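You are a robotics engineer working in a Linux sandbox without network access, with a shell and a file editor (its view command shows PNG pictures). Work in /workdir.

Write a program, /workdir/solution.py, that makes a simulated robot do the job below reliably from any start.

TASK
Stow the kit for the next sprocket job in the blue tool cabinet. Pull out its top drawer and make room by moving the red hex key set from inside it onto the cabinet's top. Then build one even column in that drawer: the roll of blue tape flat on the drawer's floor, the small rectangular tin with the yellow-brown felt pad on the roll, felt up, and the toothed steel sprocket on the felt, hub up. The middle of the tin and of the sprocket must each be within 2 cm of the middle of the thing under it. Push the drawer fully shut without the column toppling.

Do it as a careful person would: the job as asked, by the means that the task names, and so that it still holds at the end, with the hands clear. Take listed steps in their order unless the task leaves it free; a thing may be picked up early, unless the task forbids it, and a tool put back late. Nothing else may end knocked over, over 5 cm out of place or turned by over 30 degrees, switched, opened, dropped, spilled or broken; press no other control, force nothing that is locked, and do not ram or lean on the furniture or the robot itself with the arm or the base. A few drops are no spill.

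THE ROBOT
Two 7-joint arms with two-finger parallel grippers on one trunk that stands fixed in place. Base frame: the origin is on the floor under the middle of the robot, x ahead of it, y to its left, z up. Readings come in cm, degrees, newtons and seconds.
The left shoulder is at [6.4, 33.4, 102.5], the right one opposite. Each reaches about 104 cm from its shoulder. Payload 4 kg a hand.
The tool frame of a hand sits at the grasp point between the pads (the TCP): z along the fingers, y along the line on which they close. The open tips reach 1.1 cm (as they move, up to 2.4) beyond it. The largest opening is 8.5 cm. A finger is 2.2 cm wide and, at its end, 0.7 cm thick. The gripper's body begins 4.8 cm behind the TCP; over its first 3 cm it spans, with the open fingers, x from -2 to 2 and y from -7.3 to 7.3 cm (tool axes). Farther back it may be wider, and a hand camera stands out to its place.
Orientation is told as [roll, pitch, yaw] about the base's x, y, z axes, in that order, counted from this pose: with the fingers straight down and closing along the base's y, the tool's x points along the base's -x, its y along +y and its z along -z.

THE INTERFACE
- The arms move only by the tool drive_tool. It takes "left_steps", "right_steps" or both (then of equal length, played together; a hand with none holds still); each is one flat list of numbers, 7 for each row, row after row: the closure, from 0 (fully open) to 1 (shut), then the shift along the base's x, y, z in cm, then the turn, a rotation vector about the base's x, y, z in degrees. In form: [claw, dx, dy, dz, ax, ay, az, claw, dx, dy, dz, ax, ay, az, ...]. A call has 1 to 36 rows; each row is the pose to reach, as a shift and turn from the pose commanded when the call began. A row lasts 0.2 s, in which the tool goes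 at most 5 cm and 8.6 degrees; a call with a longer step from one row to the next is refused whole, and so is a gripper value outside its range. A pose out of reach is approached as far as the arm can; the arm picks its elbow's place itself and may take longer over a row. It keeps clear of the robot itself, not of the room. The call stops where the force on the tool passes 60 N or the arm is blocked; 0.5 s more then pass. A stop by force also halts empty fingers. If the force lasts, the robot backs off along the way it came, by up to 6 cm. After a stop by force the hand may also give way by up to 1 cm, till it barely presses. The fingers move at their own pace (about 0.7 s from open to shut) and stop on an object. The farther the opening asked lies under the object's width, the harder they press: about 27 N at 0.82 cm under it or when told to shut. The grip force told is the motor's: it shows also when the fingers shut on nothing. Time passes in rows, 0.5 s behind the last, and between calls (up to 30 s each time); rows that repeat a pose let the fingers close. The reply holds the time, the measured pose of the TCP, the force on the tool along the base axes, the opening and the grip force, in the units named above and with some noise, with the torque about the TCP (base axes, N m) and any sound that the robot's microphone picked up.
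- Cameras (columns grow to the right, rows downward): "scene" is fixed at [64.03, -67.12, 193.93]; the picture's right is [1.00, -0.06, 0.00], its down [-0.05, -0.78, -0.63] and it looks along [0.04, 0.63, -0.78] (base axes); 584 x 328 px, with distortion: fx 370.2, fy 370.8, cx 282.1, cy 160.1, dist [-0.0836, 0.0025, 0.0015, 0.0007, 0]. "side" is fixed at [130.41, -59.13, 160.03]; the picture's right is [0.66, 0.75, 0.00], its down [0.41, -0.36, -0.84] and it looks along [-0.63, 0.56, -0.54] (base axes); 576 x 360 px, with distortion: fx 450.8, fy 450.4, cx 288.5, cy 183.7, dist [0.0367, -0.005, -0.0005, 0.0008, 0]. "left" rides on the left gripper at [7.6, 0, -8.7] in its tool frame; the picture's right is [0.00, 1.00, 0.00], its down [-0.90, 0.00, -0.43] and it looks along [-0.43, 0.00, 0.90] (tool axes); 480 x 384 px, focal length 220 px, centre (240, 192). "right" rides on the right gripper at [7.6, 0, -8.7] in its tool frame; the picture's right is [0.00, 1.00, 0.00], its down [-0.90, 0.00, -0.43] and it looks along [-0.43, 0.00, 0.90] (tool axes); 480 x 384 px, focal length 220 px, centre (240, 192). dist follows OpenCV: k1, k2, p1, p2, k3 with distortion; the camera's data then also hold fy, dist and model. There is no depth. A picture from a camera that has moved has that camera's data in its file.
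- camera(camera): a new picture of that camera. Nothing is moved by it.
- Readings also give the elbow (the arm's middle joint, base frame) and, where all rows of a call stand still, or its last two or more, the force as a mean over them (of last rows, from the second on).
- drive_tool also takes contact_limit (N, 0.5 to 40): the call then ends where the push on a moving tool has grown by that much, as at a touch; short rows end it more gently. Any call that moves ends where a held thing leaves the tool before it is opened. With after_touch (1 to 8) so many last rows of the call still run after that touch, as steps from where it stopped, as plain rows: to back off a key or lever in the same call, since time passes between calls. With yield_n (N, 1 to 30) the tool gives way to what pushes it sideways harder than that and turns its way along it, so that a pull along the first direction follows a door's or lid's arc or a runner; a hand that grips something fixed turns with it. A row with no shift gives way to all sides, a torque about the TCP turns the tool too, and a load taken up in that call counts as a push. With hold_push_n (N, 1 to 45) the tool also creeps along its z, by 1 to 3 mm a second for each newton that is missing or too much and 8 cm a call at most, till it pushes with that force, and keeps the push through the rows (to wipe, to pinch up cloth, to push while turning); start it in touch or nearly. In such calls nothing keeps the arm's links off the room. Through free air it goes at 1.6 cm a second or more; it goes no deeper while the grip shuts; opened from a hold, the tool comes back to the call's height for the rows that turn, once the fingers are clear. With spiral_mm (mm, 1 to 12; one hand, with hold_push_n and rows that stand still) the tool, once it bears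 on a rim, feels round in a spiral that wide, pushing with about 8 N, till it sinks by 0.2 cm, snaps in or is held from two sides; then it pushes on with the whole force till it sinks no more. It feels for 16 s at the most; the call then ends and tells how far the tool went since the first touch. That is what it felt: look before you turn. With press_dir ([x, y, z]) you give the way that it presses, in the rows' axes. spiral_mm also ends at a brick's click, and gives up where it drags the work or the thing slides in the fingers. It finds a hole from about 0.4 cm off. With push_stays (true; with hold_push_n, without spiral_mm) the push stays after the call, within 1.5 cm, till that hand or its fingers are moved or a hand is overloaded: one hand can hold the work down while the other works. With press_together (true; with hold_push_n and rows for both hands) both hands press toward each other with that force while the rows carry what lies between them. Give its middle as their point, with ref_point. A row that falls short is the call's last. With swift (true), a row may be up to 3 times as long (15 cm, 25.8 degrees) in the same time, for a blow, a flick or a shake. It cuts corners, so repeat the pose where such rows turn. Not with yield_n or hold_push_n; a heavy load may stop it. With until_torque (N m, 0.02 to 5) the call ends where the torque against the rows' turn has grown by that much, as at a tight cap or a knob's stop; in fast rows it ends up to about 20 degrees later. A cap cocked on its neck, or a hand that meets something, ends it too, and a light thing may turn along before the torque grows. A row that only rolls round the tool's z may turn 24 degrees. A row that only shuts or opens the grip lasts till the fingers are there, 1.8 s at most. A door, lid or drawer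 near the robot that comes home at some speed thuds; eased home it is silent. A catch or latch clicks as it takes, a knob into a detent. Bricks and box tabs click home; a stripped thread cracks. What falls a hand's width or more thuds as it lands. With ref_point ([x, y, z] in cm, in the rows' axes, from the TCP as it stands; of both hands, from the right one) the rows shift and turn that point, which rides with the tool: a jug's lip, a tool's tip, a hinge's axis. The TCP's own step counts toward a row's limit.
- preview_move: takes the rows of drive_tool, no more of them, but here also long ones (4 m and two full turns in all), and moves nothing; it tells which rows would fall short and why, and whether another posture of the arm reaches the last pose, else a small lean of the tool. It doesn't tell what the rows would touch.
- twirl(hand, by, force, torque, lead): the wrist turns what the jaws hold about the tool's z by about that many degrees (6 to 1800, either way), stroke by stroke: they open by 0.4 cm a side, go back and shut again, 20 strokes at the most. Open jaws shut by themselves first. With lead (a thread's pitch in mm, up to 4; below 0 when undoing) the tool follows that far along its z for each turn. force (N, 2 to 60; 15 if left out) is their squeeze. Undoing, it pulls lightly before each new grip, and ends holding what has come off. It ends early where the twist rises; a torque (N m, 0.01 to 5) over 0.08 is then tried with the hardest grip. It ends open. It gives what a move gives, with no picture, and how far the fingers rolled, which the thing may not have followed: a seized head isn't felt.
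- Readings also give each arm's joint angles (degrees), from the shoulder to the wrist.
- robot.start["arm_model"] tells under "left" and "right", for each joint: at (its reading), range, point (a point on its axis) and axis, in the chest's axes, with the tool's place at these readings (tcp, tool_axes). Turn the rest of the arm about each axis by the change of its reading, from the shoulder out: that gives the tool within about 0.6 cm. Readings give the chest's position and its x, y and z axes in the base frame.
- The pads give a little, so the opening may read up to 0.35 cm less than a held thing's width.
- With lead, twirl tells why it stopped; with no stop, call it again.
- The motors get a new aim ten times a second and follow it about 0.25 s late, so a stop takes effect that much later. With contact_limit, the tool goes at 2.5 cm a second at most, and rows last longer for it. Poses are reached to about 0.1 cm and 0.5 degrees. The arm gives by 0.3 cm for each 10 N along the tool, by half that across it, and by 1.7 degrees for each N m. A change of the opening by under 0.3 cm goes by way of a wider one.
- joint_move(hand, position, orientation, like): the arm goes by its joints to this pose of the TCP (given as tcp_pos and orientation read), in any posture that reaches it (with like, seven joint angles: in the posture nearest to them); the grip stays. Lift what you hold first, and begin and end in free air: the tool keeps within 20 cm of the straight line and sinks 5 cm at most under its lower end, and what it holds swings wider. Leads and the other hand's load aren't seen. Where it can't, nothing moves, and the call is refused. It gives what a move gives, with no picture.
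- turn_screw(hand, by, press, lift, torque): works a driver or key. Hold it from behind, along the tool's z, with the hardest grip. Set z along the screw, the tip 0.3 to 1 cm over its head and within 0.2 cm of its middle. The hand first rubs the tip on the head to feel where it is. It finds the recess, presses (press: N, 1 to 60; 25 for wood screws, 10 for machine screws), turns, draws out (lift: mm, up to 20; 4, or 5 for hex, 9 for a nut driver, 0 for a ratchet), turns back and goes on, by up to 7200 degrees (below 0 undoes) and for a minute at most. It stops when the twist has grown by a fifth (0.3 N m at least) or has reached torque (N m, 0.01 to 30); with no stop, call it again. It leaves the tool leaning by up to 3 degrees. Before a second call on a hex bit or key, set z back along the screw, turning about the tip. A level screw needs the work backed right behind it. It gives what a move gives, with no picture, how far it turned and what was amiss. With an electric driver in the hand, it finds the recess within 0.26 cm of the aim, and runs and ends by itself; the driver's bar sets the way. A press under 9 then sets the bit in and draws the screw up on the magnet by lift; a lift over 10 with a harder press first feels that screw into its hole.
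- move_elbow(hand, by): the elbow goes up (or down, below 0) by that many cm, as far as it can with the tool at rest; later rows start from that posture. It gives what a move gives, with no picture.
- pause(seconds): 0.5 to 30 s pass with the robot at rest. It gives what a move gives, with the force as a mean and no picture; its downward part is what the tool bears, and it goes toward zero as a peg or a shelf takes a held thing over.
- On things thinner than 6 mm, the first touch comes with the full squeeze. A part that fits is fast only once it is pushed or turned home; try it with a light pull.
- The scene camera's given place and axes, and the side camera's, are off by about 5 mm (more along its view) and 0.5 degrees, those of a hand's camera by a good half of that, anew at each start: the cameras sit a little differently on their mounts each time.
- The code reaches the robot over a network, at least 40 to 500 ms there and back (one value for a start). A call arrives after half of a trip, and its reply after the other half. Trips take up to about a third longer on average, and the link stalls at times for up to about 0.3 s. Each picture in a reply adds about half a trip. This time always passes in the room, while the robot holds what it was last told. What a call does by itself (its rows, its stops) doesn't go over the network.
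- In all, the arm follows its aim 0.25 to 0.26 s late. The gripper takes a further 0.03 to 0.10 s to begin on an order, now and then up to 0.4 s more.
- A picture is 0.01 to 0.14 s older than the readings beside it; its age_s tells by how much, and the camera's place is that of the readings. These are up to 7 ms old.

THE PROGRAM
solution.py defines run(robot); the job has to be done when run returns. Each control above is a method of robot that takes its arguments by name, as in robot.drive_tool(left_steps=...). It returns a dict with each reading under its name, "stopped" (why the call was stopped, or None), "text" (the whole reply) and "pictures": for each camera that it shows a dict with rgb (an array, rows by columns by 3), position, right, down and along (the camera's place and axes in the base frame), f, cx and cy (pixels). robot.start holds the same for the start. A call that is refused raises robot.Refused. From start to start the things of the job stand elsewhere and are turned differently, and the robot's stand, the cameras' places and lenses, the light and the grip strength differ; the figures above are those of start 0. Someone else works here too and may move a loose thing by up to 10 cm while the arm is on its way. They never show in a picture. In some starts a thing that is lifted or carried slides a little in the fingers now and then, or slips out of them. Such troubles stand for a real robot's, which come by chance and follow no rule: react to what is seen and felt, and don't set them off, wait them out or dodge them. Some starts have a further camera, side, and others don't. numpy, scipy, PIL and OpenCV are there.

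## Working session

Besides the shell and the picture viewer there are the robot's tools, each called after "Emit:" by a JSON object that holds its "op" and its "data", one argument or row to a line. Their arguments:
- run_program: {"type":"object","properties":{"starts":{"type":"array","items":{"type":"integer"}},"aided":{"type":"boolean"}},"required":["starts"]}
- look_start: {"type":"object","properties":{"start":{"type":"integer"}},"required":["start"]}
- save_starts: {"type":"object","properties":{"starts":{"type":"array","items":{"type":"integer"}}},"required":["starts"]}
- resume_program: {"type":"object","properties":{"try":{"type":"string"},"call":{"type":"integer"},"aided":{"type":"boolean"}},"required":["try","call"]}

Start 0 reads:
time: 0.0
left_tcp_pos: [31.98, 19.79, 123.39]
left_orientation: [0.0, 0.0, 0.0]
left_contact_force: [-0.4, -0.7, 0.1]
left_ft_torque: [-0.01, 0.01, 0.0]
left_grip_width: 8.51
left_grasp_force: 0.1
left_joint angles: [42.1, -1.4, 14.9, 73.3, 0.4, 108.1, 152.8]
left_elbow: [5.75, 34.01, 144.6]
right_tcp_pos: [34.93, -13.93, 121.64]
right_orientation: [0.0, 0.0, 0.0]
right_contact_force: [-0.6, 0.1, 0.9]
right_ft_torque: [0.02, -0.01, -0.01]
right_grip_width: 8.52
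right_grasp_force: 0.0
right_joint angles: [26.9, 6.1, -7.4, 68.7, 0.8, 105.2, 145.9]
right_elbow: [10.36, -31.49, 144.13]
chest position: [-0.01, -0.0, 102.48]
chest axes: [[1.0, 0.0004, 0.0], [-0.0004, 1.0, 0.0], [0.0, 0.0, 1.0]]
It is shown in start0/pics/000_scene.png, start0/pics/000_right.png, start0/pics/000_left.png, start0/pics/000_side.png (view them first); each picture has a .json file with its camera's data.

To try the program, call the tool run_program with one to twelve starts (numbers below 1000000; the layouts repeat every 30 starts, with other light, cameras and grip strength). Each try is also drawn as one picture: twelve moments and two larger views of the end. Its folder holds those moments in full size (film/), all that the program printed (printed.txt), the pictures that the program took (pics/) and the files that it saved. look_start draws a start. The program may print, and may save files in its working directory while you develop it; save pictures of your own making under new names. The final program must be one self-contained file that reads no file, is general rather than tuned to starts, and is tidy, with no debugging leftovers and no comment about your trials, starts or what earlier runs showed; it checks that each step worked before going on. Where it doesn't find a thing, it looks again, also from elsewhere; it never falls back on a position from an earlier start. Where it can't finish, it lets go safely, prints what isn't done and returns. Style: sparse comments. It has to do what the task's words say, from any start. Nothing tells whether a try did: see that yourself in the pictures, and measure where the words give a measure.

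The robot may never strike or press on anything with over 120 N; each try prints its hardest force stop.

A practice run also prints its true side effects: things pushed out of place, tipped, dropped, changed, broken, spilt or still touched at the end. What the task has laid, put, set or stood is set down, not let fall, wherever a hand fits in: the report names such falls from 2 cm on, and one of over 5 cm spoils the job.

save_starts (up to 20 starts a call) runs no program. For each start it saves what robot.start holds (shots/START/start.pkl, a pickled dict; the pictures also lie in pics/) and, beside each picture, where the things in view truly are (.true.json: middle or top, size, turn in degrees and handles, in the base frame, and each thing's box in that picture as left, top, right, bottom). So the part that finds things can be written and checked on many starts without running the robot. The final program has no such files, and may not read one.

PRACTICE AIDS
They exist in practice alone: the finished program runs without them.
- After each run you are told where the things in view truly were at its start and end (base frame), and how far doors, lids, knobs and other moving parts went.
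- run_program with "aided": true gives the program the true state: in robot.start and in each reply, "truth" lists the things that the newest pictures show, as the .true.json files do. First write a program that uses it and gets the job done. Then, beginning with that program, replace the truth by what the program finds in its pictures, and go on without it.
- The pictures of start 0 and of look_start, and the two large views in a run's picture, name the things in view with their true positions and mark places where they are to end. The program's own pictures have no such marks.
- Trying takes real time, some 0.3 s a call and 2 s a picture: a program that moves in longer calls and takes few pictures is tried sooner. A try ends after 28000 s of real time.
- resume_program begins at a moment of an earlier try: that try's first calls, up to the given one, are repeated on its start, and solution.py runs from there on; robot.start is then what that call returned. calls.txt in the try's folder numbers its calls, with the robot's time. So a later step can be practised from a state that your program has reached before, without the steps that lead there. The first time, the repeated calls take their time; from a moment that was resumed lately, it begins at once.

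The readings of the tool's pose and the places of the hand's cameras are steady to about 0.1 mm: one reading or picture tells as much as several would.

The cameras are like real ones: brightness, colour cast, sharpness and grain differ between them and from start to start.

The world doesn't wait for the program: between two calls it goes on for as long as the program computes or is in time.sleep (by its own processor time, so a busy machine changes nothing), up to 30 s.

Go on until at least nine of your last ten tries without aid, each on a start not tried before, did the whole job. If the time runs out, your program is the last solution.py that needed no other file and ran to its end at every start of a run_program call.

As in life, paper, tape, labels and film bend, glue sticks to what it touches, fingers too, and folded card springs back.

```bash
cd /workdir; ls -laR . | head -60; nproc; free -g; python3 -V; python3 -c "import cv2, scipy, numpy; print(cv2.__version__, scipy.__version__, numpy.__version__)"; pip list 2>/dev/null
```

```text
.:
total 16
drwxr-xr-x  4 agent agent 4096 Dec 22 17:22 .
drwxr-xr-x 22 root  root  4096 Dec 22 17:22 ..
drwxr-xr-x  2 agent agent 4096 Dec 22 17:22 pics
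drwxr-xr-x  3 agent agent 4096 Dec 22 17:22 start0

./pics:
total 8
drwxr-xr-x 2 agent agent 4096 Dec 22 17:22 .
drwxr-xr-x 4 agent agent 4096 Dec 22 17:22 ..

./start0:
total 12
drwxr-xr-x 3 agent agent 4096 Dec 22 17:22 .
drwxr-xr-x 4 agent agent 4096 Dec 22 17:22 ..
drwxr-xr-x 2 agent agent 4096 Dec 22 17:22 pics

./start0/pics:
total 1092
drwxr-xr-x 2 agent agent   4096 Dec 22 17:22 .
drwxr-xr-x 3 agent agent   4096 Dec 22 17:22 ..
-rw-r--r-- 1 agent agent    191 Jan  1  1970 000_left.json
-rw-r--r-- 1 agent agent 245578 Jan  1  1970 000_left.png
-rw-r--r-- 1 agent agent    193 Jan  1  1970 000_right.json
-rw-r--r-- 1 agent agent 265452 Jan  1  1970 000_right.png
-rw-r--r-- 1 agent agent    275 Jan  1  1970 000_scene.json
-rw-r--r-- 1 agent agent 300699 Jan  1  1970 000_scene.png
-rw-r--r-- 1 agent agent    273 Jan  1  1970 000_side.json
-rw-r--r-- 1 agent agent 276579 Jan  1  1970 000_side.png
2
               total        used        free      shared  buff/cache   available
Mem:               3           0           3           0           0           3
Swap:              0           0           0
Python 3.13.15
4.12.0 1.16.1 2.3.5
```

View /workdir/start0/pics/000_scene.png

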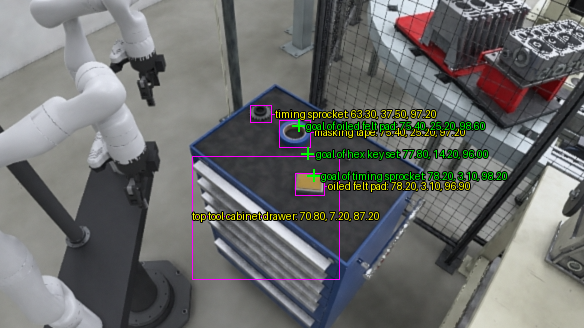

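View /workdir/start0/pics/000_right.png

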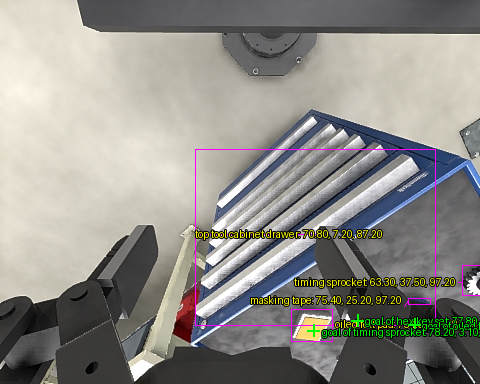

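View /workdir/start0/pics/000_left.png

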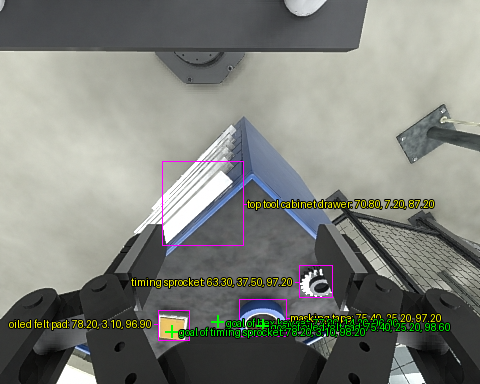

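View /workdir/start0/pics/000_side.png

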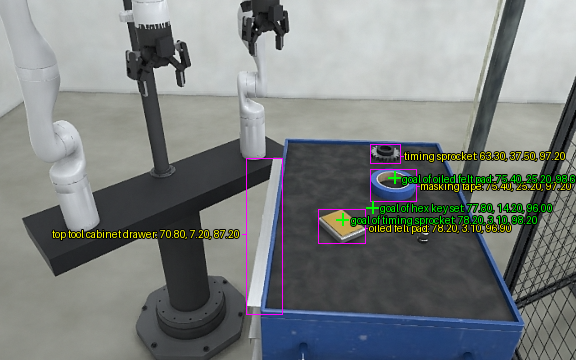

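Emit:
{"op": "save_starts", "data": {
  "starts": [0,1,2,3,4,5,6,7,8,9,10,11,12,13,14,15,16,17,18,19]
}}

```text
shots/0: start.pkl, pics/000_scene.true.json, pics/000_right.true.json, pics/000_left.true.json, pics/000_side.true.json
shots/1: start.pkl, pics/000_scene.true.json, pics/000_right.true.json, pics/000_left.true.json, pics/000_side.true.json
shots/2: start.pkl, pics/000_scene.true.json, pics/000_right.true.json, pics/000_left.true.json, pics/000_side.true.json
shots/3: start.pkl, pics/000_scene.true.json, pics/000_right.true.json, pics/000_left.true.json, pics/000_side.true.json
shots/4: start.pkl, pics/000_scene.true.json, pics/000_right.true.json, pics/000_left.true.json, pics/000_side.true.json
shots/5: start.pkl, pics/000_scene.true.json, pics/000_right.true.json, pics/000_left.true.json, pics/000_side.true.json
shots/6: start.pkl, pics/000_scene.true.json, pics/000_right.true.json, pics/000_left.true.json, pics/000_side.true.json
shots/7: start.pkl, pics/000_scene.true.json, pics/000_right.true.json, pics/000_left.true.json, pics/000_side.true.json
shots/8: start.pkl, pics/000_scene.true.json, pics/000_right.true.json, pics/000_left.true.json, pics/000_side.true.json
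shots/9: start.pkl, pics/000_scene.true.json, pics/000_right.true.json, pics/000_left.true.json, pics/000_side.true.json
shots/10: start.pkl, pics/000_scene.true.json, pics/000_right.true.json, pics/000_left.true.json, pics/000_side.true.json
shots/11: start.pkl, pics/000_scene.true.json, pics/000_right.true.json, pics/000_left.true.json, pics/000_side.true.json
shots/12: start.pkl, pics/000_scene.true.json, pics/000_right.true.json, pics/000_left.true.json, pics/000_side.true.json
shots/13: start.pkl, pics/000_scene.true.json, pics/000_right.true.json, pics/000_left.true.json, pics/000_side.true.json
shots/14: start.pkl, pics/000_scene.true.json, pics/000_right.true.json, pics/000_left.true.json, pics/000_side.true.json
shots/15: start.pkl, pics/000_scene.true.json, pics/000_right.true.json, pics/000_left.true.json, pics/000_side.true.json
shots/16: start.pkl, pics/000_scene.true.json, pics/000_right.true.json, pics/000_left.true.json, pics/000_side.true.json
shots/17: start.pkl, pics/000_scene.true.json, pics/000_right.true.json, pics/000_left.true.json, pics/000_side.true.json
shots/18: start.pkl, pics/000_scene.true.json, pics/000_right.true.json, pics/000_left.true.json, pics/000_side.true.json
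shots/19: start.pkl, pics/000_scene.true.json, pics/000_right.true.json, pics/000_left.true.json, pics/000_side.true.json
```

```bash
cd /workdir; cat start0/pics/*.json; ls -R shots | head -40
```

```text
{"position": [24.34, 19.97, 132.01], "right": [0.0009, 1.0, 0.0002], "down": [0.902, -0.001, 0.4317], "along": [0.4317, -0.0002, -0.902], "f": 219.9, "cx": 240.0, "cy": 192.0, "age_s": 0.031}{"position": [27.26, -13.92, 130.26], "right": [0.0022, 1.0, 0.0006], "down": [0.9019, -0.0023, 0.432], "along": [0.432, -0.0003, -0.9019], "f": 219.9, "cx": 240.0, "cy": 192.0, "age_s": 0.037}{"position": [64.03, -67.12, 193.93], "right": [0.9982, -0.0598, 0.0], "down": [-0.0465, -0.7765, -0.6284], "along": [0.0376, 0.6273, -0.7779], "f": 370.2, "cx": 282.1, "cy": 160.1, "fy": 370.8, "dist": [-0.0836, 0.0025, 0.0015, 0.0007, 0], "model": "radial", "age_s": 0.018}{"position": [130.41, -59.13, 160.03], "right": [0.662, 0.7495, 0.0], "down": [0.408, -0.3603, -0.8389], "along": [-0.6288, 0.5553, -0.5443], "f": 450.8, "cx": 288.5, "cy": 183.7, "fy": 450.4, "dist": [0.0367, -0.005, -0.0005, 0.0008, 0], "model": "radial", "age_s": 0.021}shots:
0
1
10
11
12
13
14
15
16
17
18
19
2
3
4
5
6
7
8
9

shots/0:
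pics
start.pkl

shots/0/pics:
000_left.json
000_left.png
000_left.true.json
000_right.json
000_right.png
000_right.true.json
000_scene.json
000_scene.png
000_scene.true.json
000_side.json
000_side.png
000_side.true.json
```

```bash
cd /workdir; cat shots/0/pics/000_scene.true.json; echo; cat shots/0/pics/000_side.true.json; echo; python3 -c "
import pickle
d=pickle.load(open('shots/0/start.pkl','rb'))
for k,v in d.items():
    if k=='pictures':
        for c,p in v.items(): print(c,{a:(b if a!='rgb' else b.shape) for a,b in p.items()})
    else: print(k,':',v)
"
```

```text
{"time_s": 0.0, "things": [{"name": "top tool cabinet drawer", "centre": [70.8, 7.2, 87.2], "handles": [[59.3, -4.4, 91.2]], "moves": "slides", "axis": [-0.71, -0.71, 0.0], "now": 0.0, "shut_open": [0.0, 37.5], "box": [192, 156, 339, 279]}, {"name": "tool cabinet top", "top": [77.8, 14.2, 96.0], "size": [65.6, 43.6], "yaw": -45.0}, {"name": "masking tape", "centre": [75.4, 25.2, 97.2], "size": [11.2, 11.2, 2.5], "yaw": 123.0, "tilt": 0, "foot_top_z": [96.0, 98.5], "box": [279, 120, 310, 147]}, {"name": "oiled felt pad", "centre": [78.2, 3.1, 96.9], "size": [9.0, 7.0, 1.9], "yaw": -10.0, "tilt": 0, "foot_top_z": [96.0, 97.9], "box": [295, 173, 324, 195]}, {"name": "timing sprocket", "centre": [63.3, 37.5, 97.2], "size": [8.0, 7.6, 2.4], "yaw": 63.0, "tilt": 0, "foot_top_z": [96.0, 98.4], "box": [250, 105, 271, 122]}]}
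{"time_s": 0.0, "things": [{"name": "top tool cabinet drawer", "centre": [70.8, 7.2, 87.2], "handles": [[59.3, -4.4, 91.2]], "moves": "slides", "axis": [-0.71, -0.71, 0.0], "now": 0.0, "shut_open": [0.0, 37.5], "box": [246, 158, 282, 314]}, {"name": "tool cabinet top", "top": [77.8, 14.2, 96.0], "size": [65.6, 43.6], "yaw": -45.0}, {"name": "masking tape", "centre": [75.4, 25.2, 97.2], "size": [11.2, 11.2, 2.5], "yaw": 123.0, "tilt": 0, "foot_top_z": [96.0, 98.5], "box": [370, 169, 416, 201]}, {"name": "oiled felt pad", "centre": [78.2, 3.1, 96.9], "size": [9.0, 7.0, 1.9], "yaw": -10.0, "tilt": 0, "foot_top_z": [96.0, 97.9], "box": [318, 209, 365, 243]}, {"name": "timing sprocket", "centre": [63.3, 37.5, 97.2], "size": [8.0, 7.6, 2.4], "yaw": 63.0, "tilt": 0, "foot_top_z": [96.0, 98.4], "box": [370, 144, 400, 163]}]}
stopped : None
text : time: 0.0
left_tcp_pos: [31.98, 19.79, 123.39]
left_orientation: [0.0, 0.0, 0.0]
left_contact_force: [-0.4, -0.7, 0.1]
left_ft_torque: [-0.01, 0.01, 0.0]
left_grip_width: 8.51
left_grasp_force: 0.1
left_joint angles: [42.1, -1.4, 14.9, 73.3, 0.4, 108.1, 152.8]
left_elbow: [5.75, 34.01, 144.6]
right_tcp_pos: [34.93, -13.93, 121.64]
right_orientation: [0.0, 0.0, 0.0]
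right_contact_force: [-0.6, 0.1, 0.9]
right_ft_torque: [0.02, -0.01, -0.01]
right_grip_width: 8.52
right_grasp_force: 0.0
right_joint angles: [26.9, 6.1, -7.4, 68.7, 0.8, 105.2, 145.9]
right_elbow: [10.36, -31.49, 144.13]
chest position: [-0.01, -0.0, 102.48]
chest axes: [[1.0, 0.0004, 0.0], [-0.0004, 1.0, 0.0], [0.0, 0.0, 1.0]]
time : 0.0
left_tcp_pos : [31.98, 19.79, 123.39]
left_orientation : [0.0, 0.0, 0.0]
left_contact_force : [-0.4, -0.7, 0.1]
left_ft_torque : [-0.01, 0.01, 0.0]
left_grip_width : 8.51
left_grasp_force : 0.1
left_joint angles : [42.1, -1.4, 14.9, 73.3, 0.4, 108.1, 152.8]
left_elbow : [5.75, 34.01, 144.6]
right_tcp_pos : [34.93, -13.93, 121.64]
right_orientation : [0.0, 0.0, 0.0]
right_contact_force : [-0.6, 0.1, 0.9]
right_ft_torque : [0.02, -0.01, -0.01]
right_grip_width : 8.52
right_grasp_force : 0.0
right_joint angles : [26.9, 6.1, -7.4, 68.7, 0.8, 105.2, 145.9]
right_elbow : [10.36, -31.49, 144.13]
chest position : [-0.01, -0.0, 102.48]
chest axes : [[1.0, 0.0004, 0.0], [-0.0004, 1.0, 0.0], [0.0, 0.0, 1.0]]
scene {'position': array([ 64.03, -67.12, 193.93]), 'right': array([ 0.9982, -0.0598,  0.    ]), 'down': array([-0.0465, -0.7765, -0.6284]), 'along': array([ 0.0376,  0.6273, -0.7779]), 'f': 370.2, 'cx': 282.1, 'cy': 160.1, 'fy': 370.8, 'dist': array([-0.0836,  0.0025,  0.0015,  0.0007,  0.    ]), 'model': 'radial', 'age_s': 0.018, 'rgb': (328, 584, 3)}
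right {'position': array([ 27.26, -13.92, 130.26]), 'right': array([2.2e-03, 1.0e+00, 6.0e-04]), 'down': array([ 0.9019, -0.0023,  0.432 ]), 'along': array([ 4.320e-01, -3.000e-04, -9.019e-01]), 'f': 219.9, 'cx': 240.0, 'cy': 192.0, 'age_s': 0.037, 'rgb': (384, 480, 3)}
left {'position': array([ 24.34,  19.97, 132.01]), 'right': array([9.e-04, 1.e+00, 2.e-04]), 'down': array([ 0.902 , -0.001 ,  0.4317]), 'along': array([ 4.317e-01, -2.000e-04, -9.020e-01]), 'f': 219.9, 'cx': 240.0, 'cy': 192.0, 'age_s': 0.031, 'rgb': (384, 480, 3)}
side {'position': array([130.41, -59.13, 160.03]), 'right': array([0.662 , 0.7495, 0.    ]), 'down': array([ 0.408 , -0.3603, -0.8389]), 'along': array([-0.6288,  0.5553, -0.5443]), 'f': 450.8, 'cx': 288.5, 'cy': 183.7, 'fy': 450.4, 'dist': array([ 0.0367, -0.005 , -0.0005,  0.0008,  0.    ]), 'model': 'radial', 'age_s': 0.021, 'rgb': (360, 576, 3)}
arm_model : {'left': {'at': [42.15, -1.44, 14.9, 73.27, 0.39, 108.13, 152.84], 'range': [[-175.0, 175.0], [-126.0, 126.0], [-175.0, 175.0], [2.0, 145.0], [-175.0, 175.0], [-117.0, 117.0], [-175.0, 175.0]], 'point': [[6.0, 33.0, -12.84], [6.36, 33.4, 0.0], [6.4, 34.23, 21.03], [5.71, 34.01, 42.07], [23.05, 24.41, 48.56], [32.0, 19.81, 51.85], [31.99, 19.79, 35.11]], 'axis': [[0.0, 0.0, -1.0], [0.6711, 0.7414, 0.0], [-0.0186, 0.0169, 0.9997], [0.458, 0.8889, -0.0065], [0.8458, -0.4335, 0.3111], [0.4561, 0.8899, 0.0], [0.0, 0.0, -1.0]], 'slides': [False, False, False, False, False, False, False], 'tcp': [31.99, 19.79, 20.9], 'tool_axes': [[-1.0, -0.0004, 0.0], [-0.0004, 1.0, 0.0], [0.0, 0.0, -1.0]]}, 'right': {'at': [26.9, 6.1, -7.44, 68.72, 0.82, 105.21, 145.86], 'range': [[-175.0, 175.0], [-126.0, 126.0], [-175.0, 175.0], [2.0, 145.0], [-175.0, 175.0], [-117.0, 117.0], [-175.0, 175.0]], 'point': [[6.0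, -33.0, -12.84], [6.24, -33.48, 0.0], [8.53, -33.04, 20.92], [10.16, -31.5, 41.85], [26.46, -19.7, 47.33], [34.91, -13.96, 50.11], [34.91, -13.94, 33.37]], 'axis': [[0.0, 0.0, 1.0], [-0.4525, 0.8918, 0.0], [-0.0948, -0.0481, -0.9943], [-0.5635, 0.826, 0.0138], [-0.7991, -0.5407, -0.2627], [-0.5604, 0.8282, 0.0], [-0.0003, -0.0002, 1.0]], 'slides': [False, False, False, False, False, False, False], 'tcp': [34.91, -13.94, 19.16], 'tool_axes': [[-1.0, 0.0009, -0.0003], [0.0009, 1.0, 0.0002], [0.0003, 0.0002, -1.0]]}}
```

Emit:
{"op": "save_starts", "data": {
  "starts": [20,21,22,23,24,25,26,27,28,29]
}}

```text
shots/20: start.pkl, pics/000_scene.true.json, pics/000_right.true.json, pics/000_left.true.json, pics/000_side.true.json
shots/21: start.pkl, pics/000_scene.true.json, pics/000_right.true.json, pics/000_left.true.json, pics/000_side.true.json
shots/22: start.pkl, pics/000_scene.true.json, pics/000_right.true.json, pics/000_left.true.json, pics/000_side.true.json
shots/23: start.pkl, pics/000_scene.true.json, pics/000_right.true.json, pics/000_left.true.json, pics/000_side.true.json
shots/24: start.pkl, pics/000_scene.true.json, pics/000_right.true.json, pics/000_left.true.json, pics/000_side.true.json
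shots/25: start.pkl, pics/000_scene.true.json, pics/000_right.true.json, pics/000_left.true.json, pics/000_side.true.json
shots/26: start.pkl, pics/000_scene.true.json, pics/000_right.true.json, pics/000_left.true.json, pics/000_side.true.json
shots/27: start.pkl, pics/000_scene.true.json, pics/000_right.true.json, pics/000_left.true.json, pics/000_side.true.json
shots/28: start.pkl, pics/000_scene.true.json, pics/000_right.true.json, pics/000_left.true.json, pics/000_side.true.json
shots/29: start.pkl, pics/000_scene.true.json, pics/000_right.true.json, pics/000_left.true.json, pics/000_side.true.json
```

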